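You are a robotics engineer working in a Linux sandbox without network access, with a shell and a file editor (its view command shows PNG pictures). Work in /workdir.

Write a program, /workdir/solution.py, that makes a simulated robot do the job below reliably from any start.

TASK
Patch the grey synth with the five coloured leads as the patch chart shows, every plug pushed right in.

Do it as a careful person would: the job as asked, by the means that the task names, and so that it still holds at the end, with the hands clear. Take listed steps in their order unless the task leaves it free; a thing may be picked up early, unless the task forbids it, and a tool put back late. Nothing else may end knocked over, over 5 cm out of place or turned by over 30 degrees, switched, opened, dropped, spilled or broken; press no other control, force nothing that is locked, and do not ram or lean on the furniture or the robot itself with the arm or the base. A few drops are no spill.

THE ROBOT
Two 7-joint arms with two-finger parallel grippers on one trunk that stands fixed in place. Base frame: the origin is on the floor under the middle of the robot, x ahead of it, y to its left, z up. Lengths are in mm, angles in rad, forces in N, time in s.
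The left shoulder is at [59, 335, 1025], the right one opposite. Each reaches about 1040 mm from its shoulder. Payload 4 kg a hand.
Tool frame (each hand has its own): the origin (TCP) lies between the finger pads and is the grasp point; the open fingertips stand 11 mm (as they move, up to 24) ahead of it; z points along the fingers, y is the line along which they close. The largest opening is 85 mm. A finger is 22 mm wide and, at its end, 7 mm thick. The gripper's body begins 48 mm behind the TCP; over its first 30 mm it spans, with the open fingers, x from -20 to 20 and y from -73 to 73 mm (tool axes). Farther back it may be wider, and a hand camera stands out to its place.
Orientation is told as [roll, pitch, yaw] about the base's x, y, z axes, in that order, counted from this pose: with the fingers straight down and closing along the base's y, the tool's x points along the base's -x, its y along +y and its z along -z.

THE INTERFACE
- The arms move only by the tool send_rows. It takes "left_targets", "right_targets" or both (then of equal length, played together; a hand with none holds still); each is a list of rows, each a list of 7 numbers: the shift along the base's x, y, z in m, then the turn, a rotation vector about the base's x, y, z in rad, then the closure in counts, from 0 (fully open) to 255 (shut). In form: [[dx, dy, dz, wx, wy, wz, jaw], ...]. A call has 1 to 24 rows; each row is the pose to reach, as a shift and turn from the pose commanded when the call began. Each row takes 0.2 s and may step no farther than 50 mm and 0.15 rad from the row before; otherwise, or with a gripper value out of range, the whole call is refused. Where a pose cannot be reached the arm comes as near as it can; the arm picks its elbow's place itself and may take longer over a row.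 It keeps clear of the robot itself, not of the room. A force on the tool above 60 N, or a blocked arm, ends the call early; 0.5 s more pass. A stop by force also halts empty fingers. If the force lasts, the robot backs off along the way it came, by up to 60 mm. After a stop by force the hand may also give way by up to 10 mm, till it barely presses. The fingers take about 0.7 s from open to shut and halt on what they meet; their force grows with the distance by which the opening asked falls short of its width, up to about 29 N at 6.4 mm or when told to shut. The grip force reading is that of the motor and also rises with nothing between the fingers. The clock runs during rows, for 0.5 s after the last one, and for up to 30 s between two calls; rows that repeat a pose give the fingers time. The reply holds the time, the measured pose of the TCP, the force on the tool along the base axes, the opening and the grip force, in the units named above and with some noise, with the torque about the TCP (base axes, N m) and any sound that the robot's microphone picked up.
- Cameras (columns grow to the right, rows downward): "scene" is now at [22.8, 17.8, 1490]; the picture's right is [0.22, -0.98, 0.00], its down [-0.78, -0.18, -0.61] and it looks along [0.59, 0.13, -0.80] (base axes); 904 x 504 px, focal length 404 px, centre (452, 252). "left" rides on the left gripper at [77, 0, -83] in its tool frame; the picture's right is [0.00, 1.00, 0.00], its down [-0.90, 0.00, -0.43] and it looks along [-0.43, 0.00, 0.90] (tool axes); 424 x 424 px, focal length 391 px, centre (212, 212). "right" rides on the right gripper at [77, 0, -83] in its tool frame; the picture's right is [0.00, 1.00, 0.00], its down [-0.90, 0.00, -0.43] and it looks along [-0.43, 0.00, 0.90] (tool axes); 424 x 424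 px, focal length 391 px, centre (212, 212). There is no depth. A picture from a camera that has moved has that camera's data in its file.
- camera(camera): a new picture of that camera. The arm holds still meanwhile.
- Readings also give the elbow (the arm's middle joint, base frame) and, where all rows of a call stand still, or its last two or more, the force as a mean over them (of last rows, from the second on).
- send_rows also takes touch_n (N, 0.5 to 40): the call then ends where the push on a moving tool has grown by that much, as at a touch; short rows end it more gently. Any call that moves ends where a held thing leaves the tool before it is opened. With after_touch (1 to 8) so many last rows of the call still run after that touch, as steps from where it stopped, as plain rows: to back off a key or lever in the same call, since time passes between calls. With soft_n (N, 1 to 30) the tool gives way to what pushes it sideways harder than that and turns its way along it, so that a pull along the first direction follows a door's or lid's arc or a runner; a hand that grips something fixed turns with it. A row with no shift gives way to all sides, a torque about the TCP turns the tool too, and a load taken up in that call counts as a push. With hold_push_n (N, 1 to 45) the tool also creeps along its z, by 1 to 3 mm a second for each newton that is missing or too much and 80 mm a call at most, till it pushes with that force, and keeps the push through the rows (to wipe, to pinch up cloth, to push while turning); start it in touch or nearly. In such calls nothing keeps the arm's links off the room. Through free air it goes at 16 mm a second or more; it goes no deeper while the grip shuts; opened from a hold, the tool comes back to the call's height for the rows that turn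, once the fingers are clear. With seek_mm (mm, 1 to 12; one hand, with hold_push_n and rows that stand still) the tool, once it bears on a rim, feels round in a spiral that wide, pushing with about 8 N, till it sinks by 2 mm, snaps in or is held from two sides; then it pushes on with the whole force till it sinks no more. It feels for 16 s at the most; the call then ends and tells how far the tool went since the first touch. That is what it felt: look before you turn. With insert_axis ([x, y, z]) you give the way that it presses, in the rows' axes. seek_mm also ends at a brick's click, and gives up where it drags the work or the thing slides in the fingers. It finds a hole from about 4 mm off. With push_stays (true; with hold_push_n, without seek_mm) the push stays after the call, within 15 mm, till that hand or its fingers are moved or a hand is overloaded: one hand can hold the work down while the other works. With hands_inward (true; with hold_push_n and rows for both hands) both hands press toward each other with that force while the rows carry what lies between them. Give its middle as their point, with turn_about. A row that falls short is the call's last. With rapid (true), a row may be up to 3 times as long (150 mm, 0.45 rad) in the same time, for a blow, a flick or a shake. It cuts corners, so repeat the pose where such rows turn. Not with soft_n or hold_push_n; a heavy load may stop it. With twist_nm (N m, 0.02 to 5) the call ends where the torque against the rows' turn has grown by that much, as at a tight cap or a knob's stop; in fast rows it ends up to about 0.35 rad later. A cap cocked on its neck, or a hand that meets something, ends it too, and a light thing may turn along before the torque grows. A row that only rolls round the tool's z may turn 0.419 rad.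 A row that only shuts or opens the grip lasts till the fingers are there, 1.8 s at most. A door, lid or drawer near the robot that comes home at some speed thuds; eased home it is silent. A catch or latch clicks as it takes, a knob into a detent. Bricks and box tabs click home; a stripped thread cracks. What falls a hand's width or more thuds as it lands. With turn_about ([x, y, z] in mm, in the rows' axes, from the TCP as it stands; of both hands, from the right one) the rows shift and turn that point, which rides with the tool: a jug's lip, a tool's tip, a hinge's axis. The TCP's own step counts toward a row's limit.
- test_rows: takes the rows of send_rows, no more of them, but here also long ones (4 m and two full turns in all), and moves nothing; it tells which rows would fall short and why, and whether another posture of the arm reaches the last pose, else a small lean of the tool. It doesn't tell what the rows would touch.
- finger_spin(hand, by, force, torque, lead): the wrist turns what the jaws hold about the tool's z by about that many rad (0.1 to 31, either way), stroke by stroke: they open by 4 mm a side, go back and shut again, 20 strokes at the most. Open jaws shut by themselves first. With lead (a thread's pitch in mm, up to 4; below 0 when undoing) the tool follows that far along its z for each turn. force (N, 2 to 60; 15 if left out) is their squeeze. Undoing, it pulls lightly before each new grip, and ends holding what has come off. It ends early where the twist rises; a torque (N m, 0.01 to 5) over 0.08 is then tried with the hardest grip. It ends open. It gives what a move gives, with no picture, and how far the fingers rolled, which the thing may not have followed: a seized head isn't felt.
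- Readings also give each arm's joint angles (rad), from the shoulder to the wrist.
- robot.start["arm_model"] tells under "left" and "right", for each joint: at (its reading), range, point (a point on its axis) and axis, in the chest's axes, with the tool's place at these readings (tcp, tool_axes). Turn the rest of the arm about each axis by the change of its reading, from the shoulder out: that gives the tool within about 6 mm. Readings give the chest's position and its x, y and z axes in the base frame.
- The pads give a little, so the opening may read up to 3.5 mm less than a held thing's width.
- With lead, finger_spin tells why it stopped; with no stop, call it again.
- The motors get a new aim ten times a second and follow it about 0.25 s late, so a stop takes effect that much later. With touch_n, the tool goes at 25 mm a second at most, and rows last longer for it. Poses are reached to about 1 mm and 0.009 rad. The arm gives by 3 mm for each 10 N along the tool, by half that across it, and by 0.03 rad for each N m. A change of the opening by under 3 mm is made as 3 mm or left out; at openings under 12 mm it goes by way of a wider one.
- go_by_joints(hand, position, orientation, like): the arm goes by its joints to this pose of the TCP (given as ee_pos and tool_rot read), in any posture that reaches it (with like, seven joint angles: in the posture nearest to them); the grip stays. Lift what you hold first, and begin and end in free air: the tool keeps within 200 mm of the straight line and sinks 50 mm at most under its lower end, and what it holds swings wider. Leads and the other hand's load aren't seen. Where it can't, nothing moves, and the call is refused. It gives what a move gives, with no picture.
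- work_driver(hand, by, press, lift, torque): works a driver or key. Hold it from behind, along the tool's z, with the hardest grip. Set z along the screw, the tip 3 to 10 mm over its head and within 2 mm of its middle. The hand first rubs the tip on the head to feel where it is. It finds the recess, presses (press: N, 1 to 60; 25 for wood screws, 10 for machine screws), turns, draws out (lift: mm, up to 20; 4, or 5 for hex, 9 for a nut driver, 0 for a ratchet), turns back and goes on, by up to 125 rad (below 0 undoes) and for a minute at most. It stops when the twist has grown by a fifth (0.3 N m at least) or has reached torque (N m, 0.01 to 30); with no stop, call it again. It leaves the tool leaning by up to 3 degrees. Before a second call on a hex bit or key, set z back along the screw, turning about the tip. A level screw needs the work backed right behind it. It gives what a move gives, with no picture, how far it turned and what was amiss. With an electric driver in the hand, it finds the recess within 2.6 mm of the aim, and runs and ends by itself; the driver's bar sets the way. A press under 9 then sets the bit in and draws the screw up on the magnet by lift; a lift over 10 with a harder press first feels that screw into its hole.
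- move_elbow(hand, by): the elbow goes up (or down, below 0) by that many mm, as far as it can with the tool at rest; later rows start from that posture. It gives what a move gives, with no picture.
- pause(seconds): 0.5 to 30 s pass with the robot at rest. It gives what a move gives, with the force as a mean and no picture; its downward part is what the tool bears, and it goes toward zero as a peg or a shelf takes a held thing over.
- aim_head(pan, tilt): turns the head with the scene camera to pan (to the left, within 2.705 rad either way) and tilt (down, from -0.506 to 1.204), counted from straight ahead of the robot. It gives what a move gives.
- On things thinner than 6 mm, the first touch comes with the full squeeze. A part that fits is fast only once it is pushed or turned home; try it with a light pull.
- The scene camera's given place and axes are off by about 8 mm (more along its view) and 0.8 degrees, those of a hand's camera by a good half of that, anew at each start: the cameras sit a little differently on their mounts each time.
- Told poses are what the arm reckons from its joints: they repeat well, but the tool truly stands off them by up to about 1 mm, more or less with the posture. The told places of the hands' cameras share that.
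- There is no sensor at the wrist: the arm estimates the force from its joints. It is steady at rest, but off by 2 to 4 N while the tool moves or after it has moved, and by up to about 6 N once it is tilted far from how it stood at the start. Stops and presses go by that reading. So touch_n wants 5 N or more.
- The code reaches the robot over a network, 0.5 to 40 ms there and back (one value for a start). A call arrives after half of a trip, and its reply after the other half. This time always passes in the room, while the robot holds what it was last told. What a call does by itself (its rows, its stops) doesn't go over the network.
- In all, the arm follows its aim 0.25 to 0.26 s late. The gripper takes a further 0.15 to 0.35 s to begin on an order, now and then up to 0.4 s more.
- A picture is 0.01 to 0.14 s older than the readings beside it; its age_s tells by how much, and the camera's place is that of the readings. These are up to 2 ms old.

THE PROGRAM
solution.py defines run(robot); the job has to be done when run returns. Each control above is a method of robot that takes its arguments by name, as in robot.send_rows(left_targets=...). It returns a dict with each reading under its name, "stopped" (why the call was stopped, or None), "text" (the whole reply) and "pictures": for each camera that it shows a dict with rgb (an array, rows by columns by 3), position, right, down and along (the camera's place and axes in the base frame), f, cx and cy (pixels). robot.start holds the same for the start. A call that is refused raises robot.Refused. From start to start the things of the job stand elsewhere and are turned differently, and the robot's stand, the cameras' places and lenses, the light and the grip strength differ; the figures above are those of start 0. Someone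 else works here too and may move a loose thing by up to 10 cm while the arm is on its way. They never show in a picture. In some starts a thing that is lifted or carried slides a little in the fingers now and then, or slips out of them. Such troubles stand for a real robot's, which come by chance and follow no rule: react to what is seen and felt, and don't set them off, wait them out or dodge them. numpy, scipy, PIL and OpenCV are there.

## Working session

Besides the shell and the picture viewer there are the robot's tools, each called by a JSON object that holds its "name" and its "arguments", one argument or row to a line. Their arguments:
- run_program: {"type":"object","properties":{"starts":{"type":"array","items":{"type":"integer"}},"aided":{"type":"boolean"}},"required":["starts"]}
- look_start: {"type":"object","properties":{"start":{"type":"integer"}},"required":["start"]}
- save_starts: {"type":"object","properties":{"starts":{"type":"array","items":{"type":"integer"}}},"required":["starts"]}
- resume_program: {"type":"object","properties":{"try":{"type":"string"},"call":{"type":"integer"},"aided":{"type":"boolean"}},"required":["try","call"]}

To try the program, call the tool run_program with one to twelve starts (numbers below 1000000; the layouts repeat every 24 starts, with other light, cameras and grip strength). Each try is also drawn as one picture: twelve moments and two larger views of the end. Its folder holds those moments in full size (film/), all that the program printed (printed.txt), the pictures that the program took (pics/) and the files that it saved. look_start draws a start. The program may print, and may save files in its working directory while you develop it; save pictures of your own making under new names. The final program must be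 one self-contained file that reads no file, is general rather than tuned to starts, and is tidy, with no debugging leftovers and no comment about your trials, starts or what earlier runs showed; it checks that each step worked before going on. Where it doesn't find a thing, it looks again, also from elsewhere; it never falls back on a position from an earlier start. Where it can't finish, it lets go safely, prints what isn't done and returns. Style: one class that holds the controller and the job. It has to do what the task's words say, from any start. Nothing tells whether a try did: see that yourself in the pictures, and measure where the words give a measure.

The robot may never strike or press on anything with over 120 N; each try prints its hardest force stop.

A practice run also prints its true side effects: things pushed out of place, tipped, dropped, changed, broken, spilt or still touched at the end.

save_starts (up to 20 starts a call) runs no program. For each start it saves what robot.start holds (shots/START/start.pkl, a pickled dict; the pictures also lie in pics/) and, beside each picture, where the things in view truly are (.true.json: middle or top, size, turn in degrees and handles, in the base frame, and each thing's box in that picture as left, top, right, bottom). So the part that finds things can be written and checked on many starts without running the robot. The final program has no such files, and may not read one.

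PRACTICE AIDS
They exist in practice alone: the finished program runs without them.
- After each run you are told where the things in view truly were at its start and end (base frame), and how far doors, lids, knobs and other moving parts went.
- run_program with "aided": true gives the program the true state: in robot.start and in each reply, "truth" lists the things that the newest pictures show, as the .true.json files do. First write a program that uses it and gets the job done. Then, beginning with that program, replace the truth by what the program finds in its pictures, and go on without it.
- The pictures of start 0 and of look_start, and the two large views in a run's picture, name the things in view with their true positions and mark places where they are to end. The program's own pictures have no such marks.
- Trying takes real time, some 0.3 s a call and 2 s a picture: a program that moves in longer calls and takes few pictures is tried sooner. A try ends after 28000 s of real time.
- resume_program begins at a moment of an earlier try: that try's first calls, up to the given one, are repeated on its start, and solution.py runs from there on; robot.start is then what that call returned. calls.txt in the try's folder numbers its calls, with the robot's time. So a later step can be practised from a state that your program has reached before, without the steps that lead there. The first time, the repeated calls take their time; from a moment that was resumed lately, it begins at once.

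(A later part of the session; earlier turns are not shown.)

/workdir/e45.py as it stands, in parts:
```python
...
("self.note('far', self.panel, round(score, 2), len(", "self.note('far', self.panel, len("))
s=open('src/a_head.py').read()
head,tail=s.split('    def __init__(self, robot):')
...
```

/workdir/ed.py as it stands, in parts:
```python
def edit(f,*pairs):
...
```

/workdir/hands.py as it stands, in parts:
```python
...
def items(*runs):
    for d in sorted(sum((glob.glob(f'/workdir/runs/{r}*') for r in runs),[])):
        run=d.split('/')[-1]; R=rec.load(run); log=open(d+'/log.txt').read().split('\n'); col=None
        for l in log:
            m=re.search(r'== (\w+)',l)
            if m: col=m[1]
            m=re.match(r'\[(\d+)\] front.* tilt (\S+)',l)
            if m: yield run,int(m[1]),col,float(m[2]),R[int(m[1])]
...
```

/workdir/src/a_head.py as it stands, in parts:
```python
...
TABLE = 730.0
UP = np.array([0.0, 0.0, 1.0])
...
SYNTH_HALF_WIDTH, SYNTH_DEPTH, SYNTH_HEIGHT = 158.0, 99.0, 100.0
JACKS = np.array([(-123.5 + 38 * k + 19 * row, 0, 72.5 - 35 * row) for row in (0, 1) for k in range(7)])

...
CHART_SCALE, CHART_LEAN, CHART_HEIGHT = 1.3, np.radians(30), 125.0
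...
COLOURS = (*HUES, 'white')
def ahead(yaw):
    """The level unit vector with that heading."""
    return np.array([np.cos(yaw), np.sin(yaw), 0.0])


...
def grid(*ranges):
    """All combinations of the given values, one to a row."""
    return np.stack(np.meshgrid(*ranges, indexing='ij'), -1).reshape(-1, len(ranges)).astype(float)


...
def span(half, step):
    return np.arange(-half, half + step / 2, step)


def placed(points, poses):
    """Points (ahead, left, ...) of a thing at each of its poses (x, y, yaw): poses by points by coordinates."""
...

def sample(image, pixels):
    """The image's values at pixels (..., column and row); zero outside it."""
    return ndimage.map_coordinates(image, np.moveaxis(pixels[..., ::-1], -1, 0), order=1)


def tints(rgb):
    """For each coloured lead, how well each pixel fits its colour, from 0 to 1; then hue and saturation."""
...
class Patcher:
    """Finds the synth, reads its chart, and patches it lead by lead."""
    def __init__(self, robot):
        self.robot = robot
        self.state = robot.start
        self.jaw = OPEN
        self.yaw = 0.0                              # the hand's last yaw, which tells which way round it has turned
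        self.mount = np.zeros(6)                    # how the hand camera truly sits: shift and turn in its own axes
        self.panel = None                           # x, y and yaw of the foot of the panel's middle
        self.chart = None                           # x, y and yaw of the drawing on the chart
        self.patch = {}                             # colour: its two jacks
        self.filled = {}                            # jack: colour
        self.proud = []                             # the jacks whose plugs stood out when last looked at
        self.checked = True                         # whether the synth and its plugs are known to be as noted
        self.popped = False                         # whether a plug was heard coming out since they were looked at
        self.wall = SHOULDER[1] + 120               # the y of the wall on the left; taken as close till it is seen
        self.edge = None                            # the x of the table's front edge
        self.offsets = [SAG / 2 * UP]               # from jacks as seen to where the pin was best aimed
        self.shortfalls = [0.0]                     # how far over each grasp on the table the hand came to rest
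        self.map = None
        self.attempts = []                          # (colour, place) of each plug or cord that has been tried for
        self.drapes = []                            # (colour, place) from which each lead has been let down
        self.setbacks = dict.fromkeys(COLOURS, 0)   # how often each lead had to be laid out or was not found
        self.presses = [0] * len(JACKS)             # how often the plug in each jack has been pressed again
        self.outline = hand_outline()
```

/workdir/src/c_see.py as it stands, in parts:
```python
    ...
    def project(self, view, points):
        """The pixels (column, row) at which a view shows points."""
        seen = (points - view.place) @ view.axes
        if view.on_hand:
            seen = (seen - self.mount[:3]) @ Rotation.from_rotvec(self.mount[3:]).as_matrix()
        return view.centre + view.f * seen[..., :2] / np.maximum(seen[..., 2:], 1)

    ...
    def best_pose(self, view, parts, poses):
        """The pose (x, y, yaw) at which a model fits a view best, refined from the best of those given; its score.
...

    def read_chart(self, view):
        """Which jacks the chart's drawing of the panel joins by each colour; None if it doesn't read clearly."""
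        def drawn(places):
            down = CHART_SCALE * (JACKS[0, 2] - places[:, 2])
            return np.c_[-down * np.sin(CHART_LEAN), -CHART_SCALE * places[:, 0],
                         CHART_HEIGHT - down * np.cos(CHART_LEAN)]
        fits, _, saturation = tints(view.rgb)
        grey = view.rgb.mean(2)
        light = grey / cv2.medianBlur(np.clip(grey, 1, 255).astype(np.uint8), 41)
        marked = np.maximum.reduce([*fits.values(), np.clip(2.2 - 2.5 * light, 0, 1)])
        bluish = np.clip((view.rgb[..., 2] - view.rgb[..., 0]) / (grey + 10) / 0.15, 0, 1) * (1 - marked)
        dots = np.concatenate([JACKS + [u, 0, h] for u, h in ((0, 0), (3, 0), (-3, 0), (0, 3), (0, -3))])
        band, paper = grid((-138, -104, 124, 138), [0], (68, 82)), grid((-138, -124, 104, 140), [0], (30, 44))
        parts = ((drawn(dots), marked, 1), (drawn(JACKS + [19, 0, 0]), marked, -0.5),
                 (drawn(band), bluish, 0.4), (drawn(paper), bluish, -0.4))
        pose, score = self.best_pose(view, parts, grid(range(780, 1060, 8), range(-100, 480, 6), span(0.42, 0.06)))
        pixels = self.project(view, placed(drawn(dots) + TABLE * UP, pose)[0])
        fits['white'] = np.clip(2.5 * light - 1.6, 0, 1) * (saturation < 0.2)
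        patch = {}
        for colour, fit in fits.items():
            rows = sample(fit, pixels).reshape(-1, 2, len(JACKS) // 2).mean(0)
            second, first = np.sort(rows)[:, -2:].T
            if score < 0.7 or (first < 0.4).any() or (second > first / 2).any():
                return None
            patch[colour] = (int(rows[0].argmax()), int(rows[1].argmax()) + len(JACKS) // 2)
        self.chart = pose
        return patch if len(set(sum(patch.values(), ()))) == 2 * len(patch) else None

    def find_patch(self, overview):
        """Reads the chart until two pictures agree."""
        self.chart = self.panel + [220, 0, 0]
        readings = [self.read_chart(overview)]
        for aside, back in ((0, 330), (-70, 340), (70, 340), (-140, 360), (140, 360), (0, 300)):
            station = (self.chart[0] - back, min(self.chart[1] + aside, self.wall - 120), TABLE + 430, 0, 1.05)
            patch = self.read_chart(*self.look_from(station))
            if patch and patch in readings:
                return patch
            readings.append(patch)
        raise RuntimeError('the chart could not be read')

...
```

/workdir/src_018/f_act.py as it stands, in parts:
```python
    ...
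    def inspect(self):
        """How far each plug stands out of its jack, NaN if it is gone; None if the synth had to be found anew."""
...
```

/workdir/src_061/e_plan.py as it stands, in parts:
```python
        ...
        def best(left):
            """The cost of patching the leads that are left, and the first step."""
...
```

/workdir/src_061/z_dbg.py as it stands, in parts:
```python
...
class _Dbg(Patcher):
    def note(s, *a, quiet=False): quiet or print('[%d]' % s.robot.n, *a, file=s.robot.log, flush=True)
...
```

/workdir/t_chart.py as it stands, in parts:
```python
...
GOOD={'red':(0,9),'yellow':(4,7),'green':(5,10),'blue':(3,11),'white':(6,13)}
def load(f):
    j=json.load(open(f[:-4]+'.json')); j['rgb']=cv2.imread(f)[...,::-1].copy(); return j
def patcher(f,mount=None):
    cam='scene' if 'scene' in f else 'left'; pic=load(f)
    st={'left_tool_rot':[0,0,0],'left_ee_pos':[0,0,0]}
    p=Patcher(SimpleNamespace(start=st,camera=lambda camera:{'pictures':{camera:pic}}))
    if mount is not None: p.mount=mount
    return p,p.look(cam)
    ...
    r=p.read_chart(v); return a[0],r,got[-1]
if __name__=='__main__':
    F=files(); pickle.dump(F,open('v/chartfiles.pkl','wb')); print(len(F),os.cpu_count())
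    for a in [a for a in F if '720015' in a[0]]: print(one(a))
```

```bash
cd /workdir && cat > t_chart2.py <<'E'
from t_chart import *
import inspect,textwrap
src=textwrap.dedent(inspect.getsource(Patcher.read_chart))
src=src.replace("    patch = {}\n","    patch = {}\n    self.info=(pose,score,{c:np.sort(sample(f, pixels).reshape(-1, 2, 7).mean(0))[:, -2:] for c,f in fits.items()},pixels)\n")
exec(src,S.__dict__); Patcher.read_chart=S.read_chart
def two(a):
    p,v=patcher(*a); r=p.read_chart(v); return a[0],r,p.info
if __name__=='__main__':
    F=pickle.load(open('v/chartfiles.pkl','rb'))
    R=Pool(2).map(two,F); pickle.dump(R,open('v/chartres.pkl','wb'))
    for cam in ('scene','left'):
        Q=[r for r in R if cam in r[0]]
        print(cam,len(Q),'good',sum(r[1]==GOOD for r in Q),'none',sum(r[1] is None for r in Q))
        G=[r for r in Q if r[1]==GOOD]
        print(' score',np.percentile([r[2][1] for r in G],[0,5,50]))
        for c in COLOURS: print(' ',c,'first',np.percentile([r[2][2][c][:,1].min() for r in G],[0,5,50]),'ratio',np.percentile([(r[2][2][c][:,0]/r[2][2][c][:,1]).max() for r in G],[50,95,100]))
        for r in Q:
            if r[1]!=GOOD: print(r[0][5:],r[1],r[2][0],round(float(r[2][1]),2),{c[0]:v.round(2).tolist() for c,v in r[2][2].items() if (v[:,1]<0.4).any() or (v[:,0]>v[:,1]/2).any()}.keys(), r[2][2]['white'].round(2).ravel())
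E
time python3 t_chart2.py 2>&1 | cut -c1-200 | head -90
```

```text
scene 211 good 192 none 19
 score [0.95 1.03 1.1 ]
  red first [0.61 0.84 0.95] ratio [0. 0. 0.]
  yellow first [0.64 0.8  0.92] ratio [0.   0.   0.08]
  green first [0.83 0.9  0.97] ratio [0. 0. 0.]
  blue first [0.84 0.94 0.99] ratio [0.   0.09 0.27]
  white first [0.58 0.63 0.93] ratio [0.08 0.44 0.48]
020_start20/pics/010_scene.png None [994.   242.5    0.02] 1.04 dict_keys(['w']) [0.17 0.44 0.56 0.57]
022_start26/pics/275_scene.png None [894.    99.     0.19] 0.5 dict_keys(['r', 'y', 'g', 'b', 'w']) [0.95 1.   0.7  1.  ]
022_start26/pics/278_scene.png None [ 899.  -101.    -0.1] 0.52 dict_keys(['r', 'y', 'g', 'b', 'w']) [0.84 0.95 0.86 0.92]
022_start26/pics/281_scene.png None [898.   97.5   0.2] 0.54 dict_keys(['r', 'y', 'b', 'w']) [0.83 1.   0.83 0.99]
022_start26/pics/284_scene.png None [914.    94.    -0.04] 0.54 dict_keys(['r', 'y', 'b', 'w']) [0.78 1.   0.74 0.94]
025_start65/pics/012_scene.png None [947.   238.5   -0.01] 1.13 dict_keys(['w']) [0.   0.77 0.33 0.62]
025_start66/pics/012_scene.png None [896.   253.5    0.05] 1.01 dict_keys(['w']) [0.14 0.67 0.37 0.73]
032_start1072/pics/012_scene.png None [843.    84.    -0.05] 1.01 dict_keys(['w']) [0.14 0.73 0.36 0.7 ]
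032_start150026/pics/009_scene.png None [901.    79.5    0.04] 1.09 dict_keys(['w']) [0.02 0.74 0.35 0.69]
032_start150101/pics/009_scene.png None [965.   110.     0.07] 1.11 dict_keys(['w']) [0.02 0.63 0.4  0.53]
039_start240009/pics/010_scene.png None [890.   141.5    0.02] 0.95 dict_keys(['w']) [0.23 0.37 0.49 0.52]
046_start264001/pics/410_scene.png None [959.   213.    -0.01] 0.67 dict_keys(['r', 'w']) [0.98 1.   0.87 0.99]
046_start264001/pics/414_scene.png None [959.   213.     0.01] 0.81 dict_keys(['y', 'w']) [0.87 1.   0.91 0.99]
046_start264001/pics/418_scene.png None [956.   215.     0.02] 0.58 dict_keys(['r', 'y', 'g', 'w']) [0.97 1.   0.98 0.99]
059_start600020/pics/413_scene.png None [953.   227.    -0.02] 0.82 dict_keys(['y', 'g']) [0.06 0.91 0.44 0.93]
059_start600020/pics/416_scene.png None [954.   219.5    0.06] 0.76 dict_keys(['r', 'y', 'g', 'b', 'w']) [0.16 0.88 0.6  0.62]
059_start600020/pics/419_scene.png None [952.   227.5    0.06] 0.8 dict_keys(['r', 'y', 'b', 'w']) [0.5  0.72 0.7  0.81]
062_start720015/pics/010_scene.png None [887.    64.5   -0.11] 1.09 dict_keys(['w']) [0.01 0.75 0.29 0.57]
062_start720021/pics/010_scene.png None [971.   221.5    0.02] 1.05 dict_keys(['w']) [0.06 0.65 0.33 0.61]
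left 234 good 204 none 28
 score [1.   1.07 1.16]
  red first [0.7  0.98 1.  ] ratio [0. 0. 0.]
  yellow first [0.97 0.99 1.  ] ratio [0. 0. 0.]
  green first [0.98 0.99 1.  ] ratio [0. 0. 0.]
  blue first [1. 1. 1.] ratio [0.   0.   0.01]
  white first [0.6  0.64 1.  ] ratio [0.   0.38 0.49]
020_start16/pics/031_left.png {'red': (1, 10), 'yellow': (5, 8), 'green': (6, 11), 'blue': (4, 12), 'white': (0, 7)} [878.   125.5   -0.07] 1.09 dict_keys([]) [0.   0.49 0.02 0.91]
020_start16/pics/033_left.png None [877.    72.     0.01] 0.82 dict_keys(['r', 'y', 'w']) [0.   0.7  0.41 0.44]
020_start16/pics/036_left.png None [877.    75.5   -0.05] 0.98 dict_keys(['w']) [0.   0.   0.   0.04]
021_start30/pics/025_left.png None [893.   244.    -0.08] 1.17 dict_keys(['w']) [0.   0.63 0.32 0.56]
025_start66/pics/028_left.png None [936.   262.     0.04] 1.03 dict_keys(['r']) [0. 1. 0. 1.]
025_start66/pics/031_left.png None [934.   260.     0.06] 0.81 dict_keys(['r', 'y']) [0. 1. 0. 1.]
025_start66/pics/036_left.png None [935.   261.5    0.04] 0.81 dict_keys(['r', 'y']) [0. 1. 0. 1.]
025_start66/pics/040_left.png {'red': (1, 10), 'yellow': (5, 8), 'green': (6, 11), 'blue': (4, 12), 'white': (0, 7)} [931.   313.5    0.07] 1.01 dict_keys([]) [0.   0.73 0.02 0.93]
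033_start150351/pics/026_left.png None [914.    74.5   -0.16] 1.18 dict_keys(['w']) [0.   0.62 0.36 0.57]
033_start150501/pics/030_left.png None [954.   215.     0.03] 1.14 dict_keys(['w']) [0.01 0.64 0.36 0.61]
057_start500031/pics/034_left.png None [923.    77.5   -0.08] 1.11 dict_keys(['w']) [0.   0.66 0.37 0.64]
060_start624015/pics/035_left.png None [924.    77.5   -0.09] 1.12 dict_keys(['w']) [0.   0.64 0.34 0.6 ]
060_start624015/pics/038_left.png None [925.    78.    -0.09] 1.07 dict_keys(['w']) [0.01 0.63 0.35 0.6 ]
060_start624015/pics/040_left.png None [923.   128.    -0.11] 1.08 dict_keys(['w']) [0.   0.31 0.   0.93]
060_start624015/pics/043_left.png None [916.    75.    -0.13] 0.81 dict_keys(['r', 'y']) [0.   0.9  0.19 0.8 ]
060_start624015/pics/045_left.png None [923.   127.    -0.08] 1.0 dict_keys(['w']) [0.   0.24 0.   0.93]
061_start720001/pics/035_left.png None [952.   225.    -0.04] 1.2 dict_keys(['w']) [0.   0.61 0.36 0.64]
061_start720003/pics/034_left.png None [886.   162.    -0.05] 1.18 dict_keys(['w']) [0.   0.65 0.37 0.62]
061_start720004/pics/033_left.png None [891.   176.5   -0.04] 1.02 dict_keys(['w']) [0.   0.61 0.39 0.61]
061_start720004/pics/036_left.png None [892.   177.    -0.04] 0.94 dict_keys(['r', 'w']) [0.   0.63 0.38 0.61]
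061_start720004/pics/038_left.png None [892.   176.5   -0.03] 1.01 dict_keys(['w']) [0.   0.6  0.39 0.6 ]
061_start720005/pics/033_left.png None [948.    96.     0.01] 1.18 dict_keys(['w']) [0.   0.66 0.37 0.61]
061_start720007/pics/033_left.png None [904.    67.5   -0.08] 1.11 dict_keys(['w']) [0.   0.69 0.35 0.61]
061_start720008/pics/033_left.png None [943.   196.     0.06] 1.16 dict_keys(['w']) [0.01 0.67 0.32 0.63]
062_start720014/pics/033_left.png None [867.   208.5   -0.08] 1.16 dict_keys(['w']) [0.02 0.6  0.38 0.6 ]
062_start720015/pics/037_left.png None [926.   133.5   -0.13] 1.07 dict_keys(['w']) [0.   0.24 0.06 0.94]
062_start720015/pics/041_left.png None [926.   133.5   -0.12] 1.07 dict_keys(['w']) [0.   0.24 0.   0.96]
062_start720015/pics/044_left.png None [916.    78.    -0.13] 0.82 dict_keys(['r', 'y', 'w']) [0.04 0.79 0.36 0.69]
062_start720015/pics/046_left.png None [921.    82.    -0.13] 1.01 dict_keys(['w']) [0. 0. 0. 0.]
062_start720020/pics/035_left.png None [932.   226.5    0.04] 1.18 dict_keys(['w']) [0.04 0.61 0.33 0.62]
real	2m4.142s
user	3m49.812s
sys	0m12.555s
```

```bash
cd /workdir && cat > t_chart3.py <<'E'
from t_chart import *
R=pickle.load(open('v/chartres.pkl','rb')); F=dict(pickle.load(open('v/chartfiles.pkl','rb')))
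def drawn(places):
    down = CHART_SCALE * (JACKS[0, 2] - places[:, 2])
    return np.c_[-down * np.sin(CHART_LEAN), -CHART_SCALE * places[:, 0], CHART_HEIGHT - down * np.cos(CHART_LEAN)]
pick=['062_start720015/pics/010','062_start720015/pics/039','020_start20/pics/010','061_start720004/pics/033','039_start240009/pics/010','025_start66/pics/040','062_start720021/pics/010','058_start600005/pics/03']
ims=[]
for k in pick:
    r=next(r for r in R if k in r[0]); p,v=patcher(r[0],F[r[0]])
    us,hs=np.arange(-180,180,0.4),np.arange(100,10,-0.4)
    pts=grid(us,[0],hs); px=p.project(v,placed(drawn(pts)+TABLE*UP,r[2][0])[0]).reshape(len(us),len(hs),2).transpose(1,0,2).astype(np.float32)
    im=cv2.remap(v.rgb,px,None,cv2.INTER_LINEAR); im=np.clip(im*200/np.percentile(im,90),0,255).astype(np.uint8).copy()
    for u,_,h in JACKS: cv2.circle(im,(int((u+180)/0.4),int((100-h)/0.4)),2,(255,0,255),-1)
    ims.append(im[...,::-1])
cv2.imwrite('v/a.png',np.vstack([np.hstack(ims[i:i+2]) for i in range(0,8,2)]))
E
python3 t_chart3.py
```

```text
(no output)
```

View /workdir/v/a.png

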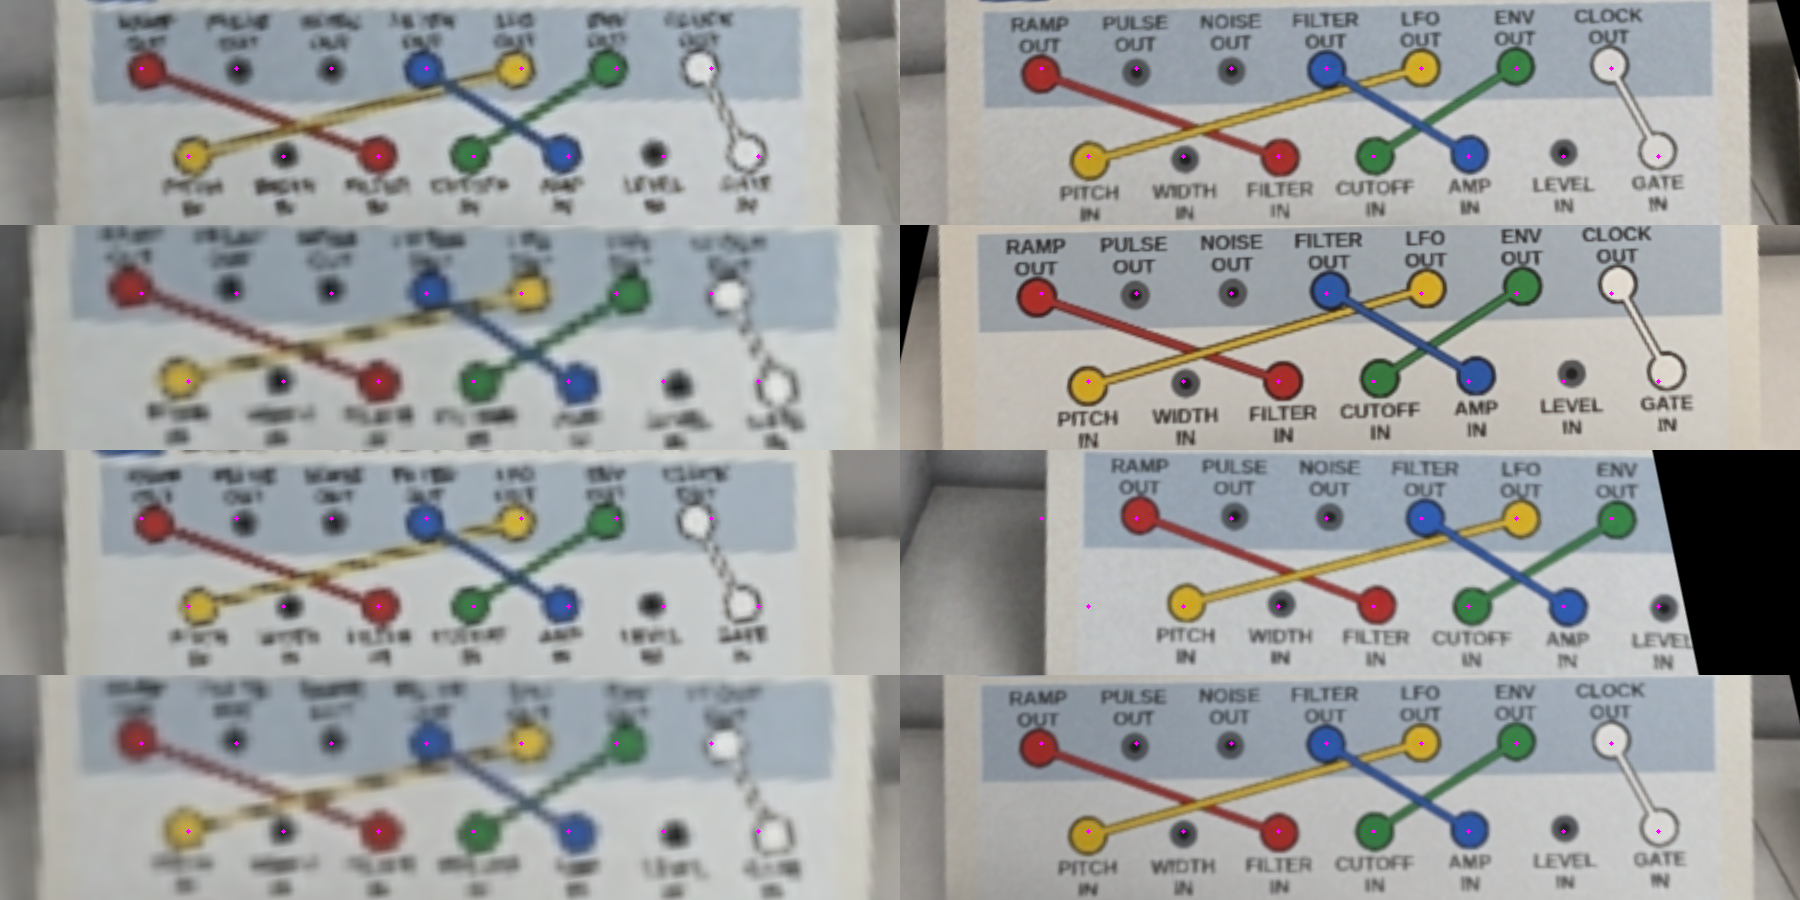

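```bash
cd /workdir && cat ed.py && cat > e46.py <<'E'
from ed import edit
s=open('src/c_see.py').read()
a=s.index('    def read_chart(self, view):'); b=s.index('    def find_patch(self, overview):')
s=s[:a]+'''    def read_discs(self, view, jacks):
        """Which of the jacks at those places have a disc of each colour on the chart; None if that isn't clear.

        A white disc is hardly brighter than the paper, so it is told by the dark rim all round it.
        """
        pixels = self.project(view, placed(drawn(jacks, 2.5, 5.5, 7, 8.5) + TABLE * UP, self.chart)[0])
        middle, *rim = pixels.reshape(4, -1, len(jacks), 2)
        fits, _, saturation = tints(view.rgb)
        shares = {colour: sample(fit, middle).mean(0) for colour, fit in fits.items()}
        grey = view.rgb.mean(2)
        rim_light = np.percentile(sample(grey, np.array(rim)).min(0), 75, 0) / (sample(grey, middle).mean(0) + 1)
        shares['white'] = np.clip((1 - rim_light) / 0.15, 0, 1) * (sample(saturation, middle).mean(0) < 0.2)
        self.note('', setattr(self, 'info', dict(shares, rim=1 - rim_light)), quiet=True)
        patch = {}
        for colour, share in shares.items():
            upper, lower = rows = share.reshape(2, -1)
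            second, first = np.sort(rows)[:, -2:].T
            if (first < 0.5).any() or (second > first / 2).any():
                return None
            patch[colour] = (int(upper.argmax()), int(lower.argmax()) + len(upper))
        in_view = ((pixels > 0) & (pixels < 2 * view.centre)).all()
        return patch if in_view and len(set(sum(patch.values(), ()))) == 2 * len(patch) else None

    def read_chart(self, view):
        """Which jacks the chart's drawing of the panel joins by each colour; None if it doesn't read clearly.

        The jacks are evenly spaced, so the drawing may be one of them aside from where it fits best.
        """
        grey = view.rgb.mean(2)
        light = grey / cv2.medianBlur(np.clip(grey, 1, 255).astype(np.uint8), 41)
        marked = np.maximum.reduce([*tints(view.rgb)[0].values(), np.clip(2.2 - 2.5 * light, 0, 1)])
        bluish = np.clip((view.rgb[..., 2] - view.rgb[..., 0]) / (grey + 10) / 0.15, 0, 1) * (1 - marked)
        band, paper = grid((-138, -104, 124, 138), [0], (68, 82)), grid((-138, -124, 104, 140), [0], (30, 44))
        parts = ((drawn(JACKS, 2.5, 5.5), marked, 1), (drawn(JACKS + [JACK_PITCH / 2, 0, 0]), marked, -0.5),
                 (drawn(band), bluish, 0.4), (drawn(paper), bluish, -0.4))
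        pose, score = self.best_pose(view, parts, grid(range(780, 1060, 8), range(-100, 480, 6), span(0.42, 0.06)))
        self.note('chart', pose, round(score, 2))
        if score < 0.7:
            return None
        self.chart = pose
        readings = (self.read_discs(view, JACKS + [aside, 0, 0]) for aside in (0, -JACK_PITCH, JACK_PITCH))
        return next(filter(None, readings), None)

'''+s[b:]
open('src/c_see.py','w').write(s)
edit('a_head.py',
("JACKS = np.array([(-123.5 + 38 * k + 19 * row, 0, 72.5 - 35 * row) for row in (0, 1) for k in range(7)])",
 "JACK_PITCH = 38.0\nJACKS = np.array([(-123.5 + JACK_PITCH * (k + row / 2), 0, 72.5 - 35 * row) for row in (0, 1) for k in range(7)])"),
('''def sample(image, pixels):''',
'''def drawn(places, *radii):
    """Where the chart draws places on the panel (ahead, left, height); with radii, circles of points round them."""
    offsets = [radius * ahead(angle)[[0, 2, 1]] for radius in radii for angle in np.arange(8) * np.pi / 4]
    u, _, h = np.concatenate([places + offset for offset in offsets or [0]]).T
    down = CHART_SCALE * (JACKS[0, 2] - h)
    return np.c_[-down * np.sin(CHART_LEAN), -CHART_SCALE * u, CHART_HEIGHT - down * np.cos(CHART_LEAN)]


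def sample(image, pixels):'''))
E
PYTHONPATH=/workdir python3 e46.py && sh mk.sh && cat > t_chart2.py <<'E'
from t_chart import *
import time
Patcher.note=lambda s,*a,**k:None
def two(a):
    p,v=patcher(*a); got=[]; infos=[]; bp=p.best_pose; rd=p.read_discs
    def spy(*a): r=bp(*a); got.append(r); return r
    def spy2(*a): r=rd(*a); infos.append((r,p.info)); return r
    p.best_pose=spy; p.read_discs=spy2; t=time.time()
    r=p.read_chart(v); t=time.time()-t
    alts=[]
    if infos:
        n=len(infos)
        for s in (0,-38,38): alts.append((rd(v,JACKS+[s,0,0]),p.info))
    return a[0],r,got[-1],len(infos),alts,t
if __name__=='__main__':
    F=[a for a in pickle.load(open('v/chartfiles.pkl','rb')) if int(os.path.basename(a[0]).split('_')[0])<100]
    R=Pool(2).map(two,F); pickle.dump(R,open('v/chartres.pkl','wb'))
    for cam in ('scene','left'):
        Q=[r for r in R if cam in r[0]]
        print(cam,len(Q),'good',sum(r[1]==GOOD for r in Q),'none',sum(r[1] is None for r in Q),'slipped',sum(r[1]==GOOD and r[3]>1 for r in Q),'time',np.mean([r[5] for r in Q]))
        G=[r for r in Q if r[1]==GOOD]
        print(' score',np.percentile([r[2][1] for r in G],[0,5,50]))
        I=[r[4][r[3]-1][1] for r in G]
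        for c in COLOURS:
            T=np.array([np.sort(i[c].reshape(2,7))[:,-2:] for i in I]); print(' ',c,'first',np.percentile(T[:,:,1].min(1),[0,5,50]),'second',np.percentile(T[:,:,0].max(1),[50,95,100]))
        print('  rim at white',np.percentile([i['rim'][[6,13]].min() for i in I],[0,5,50]),' at dark',np.percentile([i['rim'][[1,2,8,12]].max() for i in I],[50,95,100]))
        W=[a for r in G for k,a in enumerate(r[4]) if k!=r[3]-1]
        print('  wrong alignments read:',sum(a[0] is not None for a in W),'of',len(W),' rim at blank ends',np.percentile([max(a[1]['rim'][[0,7]].min()*(a[1]['red'][0]<.5),0) for a in W],[50,95,100]))
        for r in Q:
            if r[1]!=GOOD: print(r[0][5:],r[1],r[2][0],round(float(r[2][1]),2),r[4] and r[4][0][1]['rim'][[6,13]])
E
time python3 t_chart2.py 2>&1 | cut -c1-200 | head -70
```

```text
def edit(f,*pairs):
    s=open('/workdir/src/'+f).read()
    for a,b in pairs:
        if isinstance(a,tuple):
            i=s.index(a[0]); j=s.index(a[1],i) if a[1] else len(s); s=s[:i]+b+s[j:]
        else:
            assert s.count(a)==1,(f,a,s.count(a)); s=s.replace(a,b)
    open('/workdir/src/'+f,'w').write(s)
scene 201 good 183 none 18 slipped 0 time 1.0476184128528803
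 score [0.85 0.9  1.  ]
  red first [0.74 0.86 0.94] second [0. 0. 0.]
  yellow first [0.73 0.82 0.93] second [0.   0.   0.08]
  green first [0.89 0.94 0.99] second [0.   0.   0.01]
  blue first [0.94 0.97 1.  ] second [0.   0.09 0.28]
  white first [0.56 0.72 1.  ] second [0. 0. 0.]
  rim at white [0.08 0.11 0.23]  at dark [-0.84 -0.59 -0.53]
  wrong alignments read: 0 of 366  rim at blank ends [0. 0. 0.]
020_start20/pics/010_scene.png None [995.   242.5    0.03] 0.94 [-0.12 -0.29]
021_start27/pics/012_scene.png None [840.  166.   -0.1] 1.0 [0.25 0.04]
024_start49/pics/010_scene.png None [974.  220.5   0. ] 0.9 [0.12 0.01]
025_start57/pics/012_scene.png None [958.   170.     0.02] 1.01 [ 0.14 -0.01]
025_start63/pics/010_scene.png None [876.    67.5   -0.15] 0.84 [ 0.13 -0.03]
025_start66/pics/012_scene.png None [897.   254.5    0.03] 0.89 [ 0.1 -0. ]
032_start1072/pics/012_scene.png None [844.    84.5   -0.07] 0.89 [ 0.06 -0.08]
032_start150101/pics/009_scene.png None [964.   109.     0.07] 1.0 [ 0.11 -0.17]
032_start150126/pics/012_scene.png None [868.   212.5   -0.07] 0.89 [0.15 0.06]
036_start200032/pics/015_scene.png None [908.    50.5   -0.05] 0.9 [0.12 0.03]
039_start240009/pics/010_scene.png None [893.   144.    -0.05] 0.86 [-0.02 -0.07]
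039_start240012/pics/010_scene.png None [872.   164.    -0.07] 0.98 [0.22 0.  ]
039_start240018/pics/010_scene.png None [915.   245.5    0.02] 0.86 [0.13 0.04]
058_start600023/pics/010_scene.png None [927.   191.     0.01] 0.91 [0.17 0.04]
060_start624017/pics/010_scene.png None [981.   261.5    0.02] 1.01 [ 0.07 -0.04]
061_start720007/pics/010_scene.png None [871.    75.    -0.09] 0.97 [0.27 0.07]
062_start720015/pics/010_scene.png None [890.    65.5   -0.14] 1.0 [ 0.2  -0.03]
062_start720021/pics/010_scene.png None [972.   220.     0.03] 0.95 [ 0.13 -0.06]
left 234 good 214 none 20 slipped 1 time 1.1482562794644608
 score [0.91 0.99 1.08]
  red first [1. 1. 1.] second [0. 0. 0.]
  yellow first [1. 1. 1.] second [0. 0. 0.]
  green first [1. 1. 1.] second [0.   0.   0.01]
  blue first [1. 1. 1.] second [0.   0.   0.01]
  white first [1. 1. 1.] second [0. 0. 0.]
  rim at white [0.21 0.24 0.34]  at dark [-0.94 -0.8  -0.71]
  wrong alignments read: 0 of 428  rim at blank ends [0.   0.   0.02]
020_start16/pics/031_left.png None [878.   125.5   -0.07] 1.0 [ 0.38 -1.49]
020_start16/pics/033_left.png None [873.    72.    -0.05] 0.78 [0.51 0.52]
020_start16/pics/036_left.png None [878.    73.5   -0.04] 0.9 [1. 1.]
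020_start20/pics/028_left.png None [942.   224.     0.03] 0.99 [0.38 0.3 ]
025_start66/pics/028_left.png None [936.   263.     0.03] 0.96 [0.4  0.36]
025_start66/pics/031_left.png None [936.   262.     0.02] 0.76 [0.39 0.31]
025_start66/pics/036_left.png None [937.   263.5    0.05] 0.76 [0.42 0.39]
025_start66/pics/040_left.png None [932.   314.     0.05] 0.93 [ 0.05 -1.5 ]
025_start70/pics/028_left.png None [896.    94.    -0.03] 0.92 [0.38 0.3 ]
032_start150026/pics/029_left.png None [930.    92.     0.04] 1.02 [0.39 0.43]
057_start500031/pics/036_left.png None [921.   76.5  -0.1] 0.99 [0.54 0.4 ]
060_start624015/pics/043_left.png None [920.    78.    -0.13] 0.76 [0.51 0.47]
060_start624015/pics/045_left.png None [921.    78.    -0.12] 0.92 [1. 1.]
061_start720001/pics/035_left.png None [954.   225.5   -0.01] 1.1 [-0.12 -0.24]
061_start720003/pics/037_left.png None [882.   161.5   -0.08] 0.99 [0.6  0.53]
061_start720004/pics/036_left.png None [893.   176.    -0.01] 0.87 [0.14 0.28]
062_start720012/pics/035_left.png None [888.   164.    -0.05] 1.06 [0.31 0.01]
062_start720015/pics/044_left.png None [920.    79.5   -0.11] 0.76 [0.52 0.36]
062_start720015/pics/046_left.png None [921.    81.5   -0.12] 0.92 [1. 1.]
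062_start720020/pics/035_left.png None [930.   227.     0.02] 1.07 [ 0.04 -0.15]
real	4m23.400s
user	7m42.279s
sys	0m50.538s
```

```bash
cd /workdir && cat > e47.py <<'E'
from ed import edit
edit('c_see.py',
(("        pixels = self.project(view, placed(drawn(jacks, 2.5, 5.5, 7, 8.5)","        patch = {}\n        for colour, share"),
'''        about = (jacks + grid(span(6, 1.5), [0], span(3, 1.5))[:, None]).reshape(-1, 3)
        pixels = self.project(view, placed(drawn(about, 2.5, 5.5, 7, 8.5) + TABLE * UP, self.chart)[0])
        middle, *rim = pixels.reshape(4, 8, -1, len(jacks), 2)
        fits, _, saturation = tints(view.rgb)
        shares = {colour: sample(fit, middle).mean((0, 1)) for colour, fit in fits.items()}
        grey = view.rgb.mean(2)
        rim_light = np.percentile(sample(grey, np.array(rim)).min(0), 75, 0) / (sample(grey, middle).mean(0) + 1)
        shares['white'] = np.clip((1 - rim_light.min(0)) / 0.2, 0, 1) * (sample(saturation, middle).mean((0, 1)) < 0.25)
        self.note('', setattr(self, 'info', dict(shares, rim=1 - rim_light.min(0), sat=sample(saturation, middle).mean((0, 1)))), quiet=True)
'''),
("in_view = ((pixels > 0) & (pixels < 2 * view.centre)).all()","in_view = ((middle > 0) & (middle < 2 * view.centre)).all()"),
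("(first < 0.5).any()","(first < 0.4).any()"))
E
PYTHONPATH=/workdir python3 e47.py && sh mk.sh && cat > t_chart4.py <<'E'
from t_chart import *
Patcher.note=lambda s,*a,**k:None
F=dict(pickle.load(open('v/chartfiles.pkl','rb')))
def two(r):
    p,v=patcher(r[0],F[r[0]]); p.chart=r[2][0]
    alts=[(p.read_discs(v,JACKS+[s,0,0]),p.info) for s in (0,-38,38)]
    k=next((k for k,a in enumerate(alts) if a[0]),0)
    return r[0],alts[k][0],r[2],k+1,alts,0
if __name__=='__main__':
    R=Pool(2).map(two,pickle.load(open('v/chartres.pkl','rb')))
    for cam in ('scene','left'):
        Q=[r for r in R if cam in r[0]]
        print(cam,len(Q),'good',sum(r[1]==GOOD for r in Q),'none',sum(r[1] is None for r in Q),'slipped',sum(r[1]==GOOD and r[3]>1 for r in Q))
        G=[r for r in Q if r[1]==GOOD]
        I=[r[4][r[3]-1][1] for r in G]
        for c in COLOURS:
            T=np.array([np.sort(i[c].reshape(2,7))[:,-2:] for i in I]); print(' ',c,'first',np.percentile(T[:,:,1].min(1),[0,5,50]),'second',np.percentile(T[:,:,0].max(1),[50,95,100]))
        print('  rim at white',np.percentile([i['rim'][[6,13]].min() for i in I],[0,5,50]),' at dark',np.percentile([i['rim'][[1,2,8,12]].max() for i in I],[50,95,100]))
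        print('  sat at white',np.percentile([i['sat'][[6,13]].max() for i in I],[50,95,100]),' at coloured',np.percentile([i['sat'][[0,3,4,5,7,9,10,11]].min() for i in I],[0,5,50]))
        W=[a for r in G for k,a in enumerate(r[4]) if k!=r[3]-1]
        print('  wrong alignments read:',sum(a[0] is not None for a in W),'of',len(W),' rim at blank ends',np.percentile([a[1]['rim'][[0,7]].min() for a in W if a[1]['red'][1]>.4],[50,95,100]))
        for r in Q:
            if r[1]!=GOOD: print(r[0][5:],r[1],r[2][0],round(float(r[2][1]),2),r[4] and r[4][0][1]['rim'][[6,13]])
E
time python3 t_chart4.py 2>&1 | cut -c1-200 | head -70
```

```text
scene 201 good 152 none 49 slipped 0
  red first [0.47 0.57 0.68] second [0. 0. 0.]
  yellow first [0.54 0.59 0.7 ] second [0.   0.01 0.04]
  green first [0.57 0.63 0.74] second [0. 0. 0.]
  blue first [0.66 0.69 0.77] second [0.   0.04 0.13]
  white first [0.84 0.96 1.  ] second [0.21 0.44 0.5 ]
  rim at white [0.17 0.19 0.26]  at dark [0.04 0.09 0.1 ]
  sat at white [0.03 0.04 0.08]  at coloured [0.25 0.27 0.32]
  wrong alignments read: 0 of 304  rim at blank ends [0.01 0.02 0.02]
020_start23/pics/010_scene.png None [946.   184.5    0.01] 1.03 [0.41 0.34]
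020_start4/pics/010_scene.png None [880.   171.    -0.01] 1.02 [0.47 0.33]
021_start25/pics/010_scene.png None [940.   218.    -0.04] 1.05 [0.44 0.37]
021_start26/pics/009_scene.png None [907.    95.5    0.05] 1.06 [0.5  0.38]
021_start27/pics/012_scene.png None [840.  166.   -0.1] 1.0 [0.37 0.3 ]
021_start34/pics/010_scene.png None [882.   209.5   -0.04] 1.04 [0.45 0.41]
021_start4/pics/010_scene.png None [880.   171.    -0.01] 1.02 [0.47 0.33]
023_start26/pics/009_scene.png None [907.    95.5    0.05] 1.06 [0.5  0.38]
024_start54/pics/012_scene.png None [875.   257.5   -0.04] 1.03 [0.38 0.3 ]
024_start60/pics/020_scene.png None [894.   173.    -0.03] 1.02 [0.39 0.29]
024_start71/pics/012_scene.png None [922.   182.    -0.02] 0.94 [0.31 0.22]
025_start59/pics/010_scene.png None [851.   231.     0.04] 1.05 [0.42 0.35]
025_start63/pics/010_scene.png None [876.    67.5   -0.15] 0.84 [0.27 0.18]
025_start65/pics/012_scene.png None [944.   238.    -0.07] 1.05 [0.43 0.38]
025_start66/pics/012_scene.png None [897.   254.5    0.03] 0.89 [0.33 0.24]
025_start68/pics/012_scene.png None [920.   218.5    0.01] 1.02 [0.43 0.32]
025_start69/pics/010_scene.png None [928.   223.5   -0.01] 1.01 [0.42 0.32]
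029_start12018/pics/012_scene.png None [923.   264.     0.02] 0.97 [0.34 0.26]
029_start24022/pics/012_scene.png None [884.   109.5   -0.02] 0.99 [0.36 0.28]
029_start7211/pics/012_scene.png None [870.   232.5    0.05] 1.02 [0.36 0.28]
032_start150076/pics/010_scene.png None [922.   184.5   -0.03] 1.02 [0.43 0.37]
032_start150126/pics/012_scene.png None [868.   212.5   -0.07] 0.89 [0.3  0.23]
032_start150176/pics/012_scene.png None [913.   202.     0.02] 0.95 [0.32 0.25]
033_start150276/pics/012_scene.png None [910.   167.5   -0.04] 1.0 [0.38 0.29]
033_start150351/pics/010_scene.png None [931.    87.    -0.16] 1.03 [0.38 0.34]
033_start150376/pics/010_scene.png None [862.   68.   -0.1] 1.03 [0.4  0.31]
033_start150451/pics/012_scene.png None [846.    71.     0.22] 1.04 [0.36 0.35]
039_start240002/pics/010_scene.png None [915.    79.5    0.01] 1.02 [0.4  0.34]
039_start240009/pics/010_scene.png None [893.   144.    -0.05] 0.86 [0.43 0.33]
039_start240015/pics/015_scene.png None [897.    48.    -0.15] 1.01 [0.41 0.31]
039_start240018/pics/010_scene.png None [915.   245.5    0.02] 0.86 [0.29 0.18]
045_start264020/pics/012_scene.png None [937.   218.    -0.01] 0.97 [0.33 0.25]
045_start264040/pics/010_scene.png None [867.    75.5   -0.04] 1.02 [0.38 0.35]
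049_start288001/pics/009_scene.png None [933. 202.   0.] 0.93 [0.34 0.22]
049_start288016/pics/009_scene.png None [882.    85.    -0.05] 1.02 [0.37 0.33]
049_start288020/pics/010_scene.png None [941.   227.    -0.02] 1.06 [0.42 0.33]
049_start288025/pics/009_scene.png None [919.   222.    -0.02] 0.97 [0.32 0.25]
057_start500021/pics/009_scene.png None [933.   108.     0.01] 1.03 [0.39 0.32]
057_start500022/pics/010_scene.png None [891.   238.5   -0.05] 1.04 [0.48 0.38]
057_start500034/pics/010_scene.png None [922.   239.5    0.02] 1.06 [0.39 0.37]
060_start624009/pics/010_scene.png None [934.   128.     0.03] 0.98 [0.32 0.27]
060_start624010/pics/010_scene.png None [885.   194.5    0.02] 1.01 [0.38 0.33]
061_start720001/pics/010_scene.png None [953.   204.    -0.02] 1.02 [0.36 0.27]
061_start720002/pics/009_scene.png None [932.    92.     0.03] 1.04 [0.4  0.35]
061_start720008/pics/010_scene.png None [924.   182.5    0.02] 1.03 [0.39 0.37]
061_start720010/pics/010_scene.png None [900.   205.     0.01] 1.04 [0.45 0.4 ]
061_start720011/pics/010_scene.png None [857.   255.5    0.07] 1.05 [0.42 0.39]
062_start720015/pics/010_scene.png None [890.    65.5   -0.14] 1.0 [0.45 0.4 ]
062_start720019/pics/010_scene.png None [861.    85.     0.24] 1.01 [0.34 0.29]
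left 234 good 88 none 145 slipped 0
  red first [0.75 0.77 0.81] second [0. 0. 0.]
  yellow first [0.79 0.81 0.84] second [0.   0.   0.01]
  green first [0.8  0.81 0.83] second [0. 0. 0.]
  blue first [0.82 0.82 0.84] second [0.   0.01 0.02]
  white first [1. 1. 1.] second [0.36 0.48 0.5 ]
  rim at white [0.25 0.26 0.32]  at dark [0.07 0.1  0.1 ]
  sat at white [0.03 0.04 0.05]  at coloured [0.36 0.38 0.39]
  wrong alignments read: 0 of 176  rim at blank ends [0.02 0.02 1.  ]
020_start12/pics/031_left.png None [895.   169.5   -0.04] 0.97 [0.47 0.34]
020_start13/pics/029_left.png None [956.   228.5   -0.02] 1.1 [0.53 0.51]
020_start16/pics/026_left.png None [878.    73.5   -0.04] 1.12 [0.67 0.56]
real	0m22.584s
user	0m42.306s
sys	0m1.977s
```

```bash
cd /workdir && cat > e48.py <<'E'
from ed import edit
edit('c_see.py',
("shares['white'] = np.clip((1 - rim_light.min(0)) / 0.2, 0, 1) * (sample(saturation, middle).mean((0, 1)) < 0.25)",
 "shares['white'] = (0.93 - rim_light.min(0)) / 0.15 * (sample(saturation, middle).mean((0, 1)) < 0.15)"),
("(first < 0.4).any()","(first < 0.35).any()"))
E
PYTHONPATH=/workdir python3 e48.py && sh mk.sh && time python3 t_chart4.py 2>&1 | cut -c1-200 | head -60
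```

```text
scene 201 good 199 none 2 slipped 0
  red first [0.36 0.56 0.68] second [0. 0. 0.]
  yellow first [0.47 0.58 0.7 ] second [0.   0.01 0.04]
  green first [0.57 0.64 0.75] second [0. 0. 0.]
  blue first [0.62 0.69 0.78] second [0.   0.04 0.13]
  white first [0.65 0.82 1.42] second [0.   0.59 0.91]
  rim at white [0.17 0.19 0.28]  at dark [0.06 0.16 0.21]
  sat at white [0.03 0.04 0.08]  at coloured [0.25 0.27 0.32]
  wrong alignments read: 0 of 398  rim at blank ends [0.01 0.02 0.03]
039_start240009/pics/010_scene.png None [893.   144.    -0.05] 0.86 [0.43 0.33]
049_start288020/pics/010_scene.png None [941.   227.    -0.02] 1.06 [0.42 0.33]
left 234 good 216 none 18 slipped 1
  red first [0.7  0.77 0.82] second [0. 0. 0.]
  yellow first [0.75 0.8  0.84] second [0.   0.01 0.01]
  green first [0.75 0.81 0.83] second [0. 0. 0.]
  blue first [0.8  0.82 0.85] second [0.   0.01 0.02]
  white first [1.18 1.35 2.11] second [0.27 0.96 1.37]
  rim at white [0.25 0.27 0.39]  at dark [0.11 0.21 0.28]
  sat at white [0.03 0.05 0.08]  at coloured [0.36 0.37 0.39]
  wrong alignments read: 0 of 432  rim at blank ends [0.02 0.02 1.  ]
020_start16/pics/031_left.png None [878.   125.5   -0.07] 1.0 [0.46 0.12]
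020_start16/pics/033_left.png None [873.    72.    -0.05] 0.78 [0.58 0.52]
020_start16/pics/036_left.png None [878.    73.5   -0.04] 0.9 [1. 1.]
020_start20/pics/028_left.png None [942.   224.     0.03] 0.99 [0.4  0.32]
025_start66/pics/028_left.png None [936.   263.     0.03] 0.96 [0.49 0.37]
025_start66/pics/031_left.png None [936.   262.     0.02] 0.76 [0.46 0.34]
025_start66/pics/036_left.png None [937.   263.5    0.05] 0.76 [0.46 0.39]
025_start66/pics/040_left.png None [932.   314.     0.05] 0.93 [0.16 0.26]
025_start70/pics/028_left.png None [896.    94.    -0.03] 0.92 [0.47 0.34]
032_start150026/pics/029_left.png None [930.    92.     0.04] 1.02 [0.45 0.43]
032_start150101/pics/028_left.png None [945.    98.     0.02] 1.02 [0.47 0.4 ]
057_start500031/pics/036_left.png None [921.   76.5  -0.1] 0.99 [0.56 0.48]
060_start624015/pics/043_left.png None [920.    78.    -0.13] 0.76 [0.65 0.58]
060_start624015/pics/045_left.png None [921.    78.    -0.12] 0.92 [1. 1.]
061_start720003/pics/037_left.png None [882.   161.5   -0.08] 0.99 [0.62 0.55]
061_start720004/pics/036_left.png None [893.   176.    -0.01] 0.87 [0.56 0.55]
062_start720015/pics/044_left.png None [920.    79.5   -0.11] 0.76 [0.52 0.44]
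062_start720015/pics/046_left.png None [921.    81.5   -0.12] 0.92 [1. 1.]
real	0m23.269s
user	0m42.961s
sys	0m2.168s
```

```bash
cd /workdir && cat > e49.py <<'E'
from ed import edit
edit('c_see.py',
(("        grey = view.rgb.mean(2)\n        rim_light","        patch = {}\n        for colour, share"),
'''        inner, rim = sample(grey := view.rgb.mean(2), middle).mean(0) + 1, sample(grey, np.array(rim)).min(0)
        pale = (sample(saturation, middle).mean((0, 1)) < 0.15) & (inner.min(0) > 0.55 * inner.max(0))
        shares['white'] = pale * np.clip(4 - 4 * np.percentile(rim, 75, 0) / inner, 0, 1).max(0)
        self.note('', setattr(self, 'info', dict(shares, rim=(1 - np.percentile(rim, 75, 0) / inner).max(0), sat=sample(saturation, middle).mean((0, 1)), dark=inner.min(0) / inner.max(0))), quiet=True)
'''))
E
PYTHONPATH=/workdir python3 e49.py && sh mk.sh && sed -i "s|^        W=\[a for|        print('  dark at white',np.percentile([i['dark'][[6,13]].min() for i in I],[0,5,50]),' at dark',np.percentile([i['dark'][[1,2,8,12]].max() for i in I],[50,95,100]))\n        W=[a for|" t_chart4.py && time python3 t_chart4.py 2>&1 | cut -c1-200 | head -60
```

```text
scene 201 good 200 none 1 slipped 0
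  red first [0.36 0.56 0.68] second [0. 0. 0.]
  yellow first [0.47 0.58 0.7 ] second [0.   0.01 0.04]
  green first [0.57 0.64 0.75] second [0. 0. 0.]
  blue first [0.62 0.69 0.78] second [0.   0.04 0.13]
  white first [0.67 0.77 1.  ] second [0.   0.   0.01]
  rim at white [0.17 0.19 0.29]  at dark [0.06 0.16 0.22]
  sat at white [0.03 0.04 0.08]  at coloured [0.25 0.27 0.32]
  dark at white [0.63 0.66 0.72]  at dark [0.46 0.56 0.6 ]
  wrong alignments read: 0 of 400  rim at blank ends [0.01 0.02 0.03]
039_start240009/pics/010_scene.png None [893.   144.    -0.05] 0.86 [0.43 0.33]
left 234 good 216 none 18 slipped 1
  red first [0.7  0.77 0.82] second [0. 0. 0.]
  yellow first [0.75 0.8  0.84] second [0.   0.01 0.01]
  green first [0.75 0.81 0.83] second [0. 0. 0.]
  blue first [0.8  0.82 0.85] second [0.   0.01 0.02]
  white first [0.99 1.   1.  ] second [0. 0. 0.]
  rim at white [0.25 0.27 0.39]  at dark [0.11 0.21 0.28]
  sat at white [0.03 0.05 0.08]  at coloured [0.36 0.37 0.39]
  dark at white [0.6  0.67 0.74]  at dark [0.46 0.49 0.5 ]
  wrong alignments read: 0 of 432  rim at blank ends [0.02 0.02 1.  ]
020_start16/pics/031_left.png None [878.   125.5   -0.07] 1.0 [0.46 0.12]
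020_start16/pics/033_left.png None [873.    72.    -0.05] 0.78 [0.58 0.52]
020_start16/pics/036_left.png None [878.    73.5   -0.04] 0.9 [1. 1.]
020_start20/pics/028_left.png None [942.   224.     0.03] 0.99 [0.4  0.32]
025_start66/pics/028_left.png None [936.   263.     0.03] 0.96 [0.49 0.37]
025_start66/pics/031_left.png None [936.   262.     0.02] 0.76 [0.46 0.34]
025_start66/pics/036_left.png None [937.   263.5    0.05] 0.76 [0.46 0.39]
025_start66/pics/040_left.png None [932.   314.     0.05] 0.93 [0.16 0.26]
025_start70/pics/028_left.png None [896.    94.    -0.03] 0.92 [0.47 0.34]
032_start150026/pics/029_left.png None [930.    92.     0.04] 1.02 [0.45 0.43]
032_start150101/pics/028_left.png None [945.    98.     0.02] 1.02 [0.47 0.4 ]
057_start500031/pics/036_left.png None [921.   76.5  -0.1] 0.99 [0.56 0.48]
060_start624015/pics/043_left.png None [920.    78.    -0.13] 0.76 [0.65 0.58]
060_start624015/pics/045_left.png None [921.    78.    -0.12] 0.92 [1. 1.]
061_start720003/pics/037_left.png None [882.   161.5   -0.08] 0.99 [0.62 0.55]
061_start720004/pics/036_left.png None [893.   176.    -0.01] 0.87 [0.56 0.55]
062_start720015/pics/044_left.png None [920.    79.5   -0.11] 0.76 [0.52 0.44]
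062_start720015/pics/046_left.png None [921.    81.5   -0.12] 0.92 [1. 1.]
real	0m22.926s
user	0m42.129s
sys	0m2.408s
```

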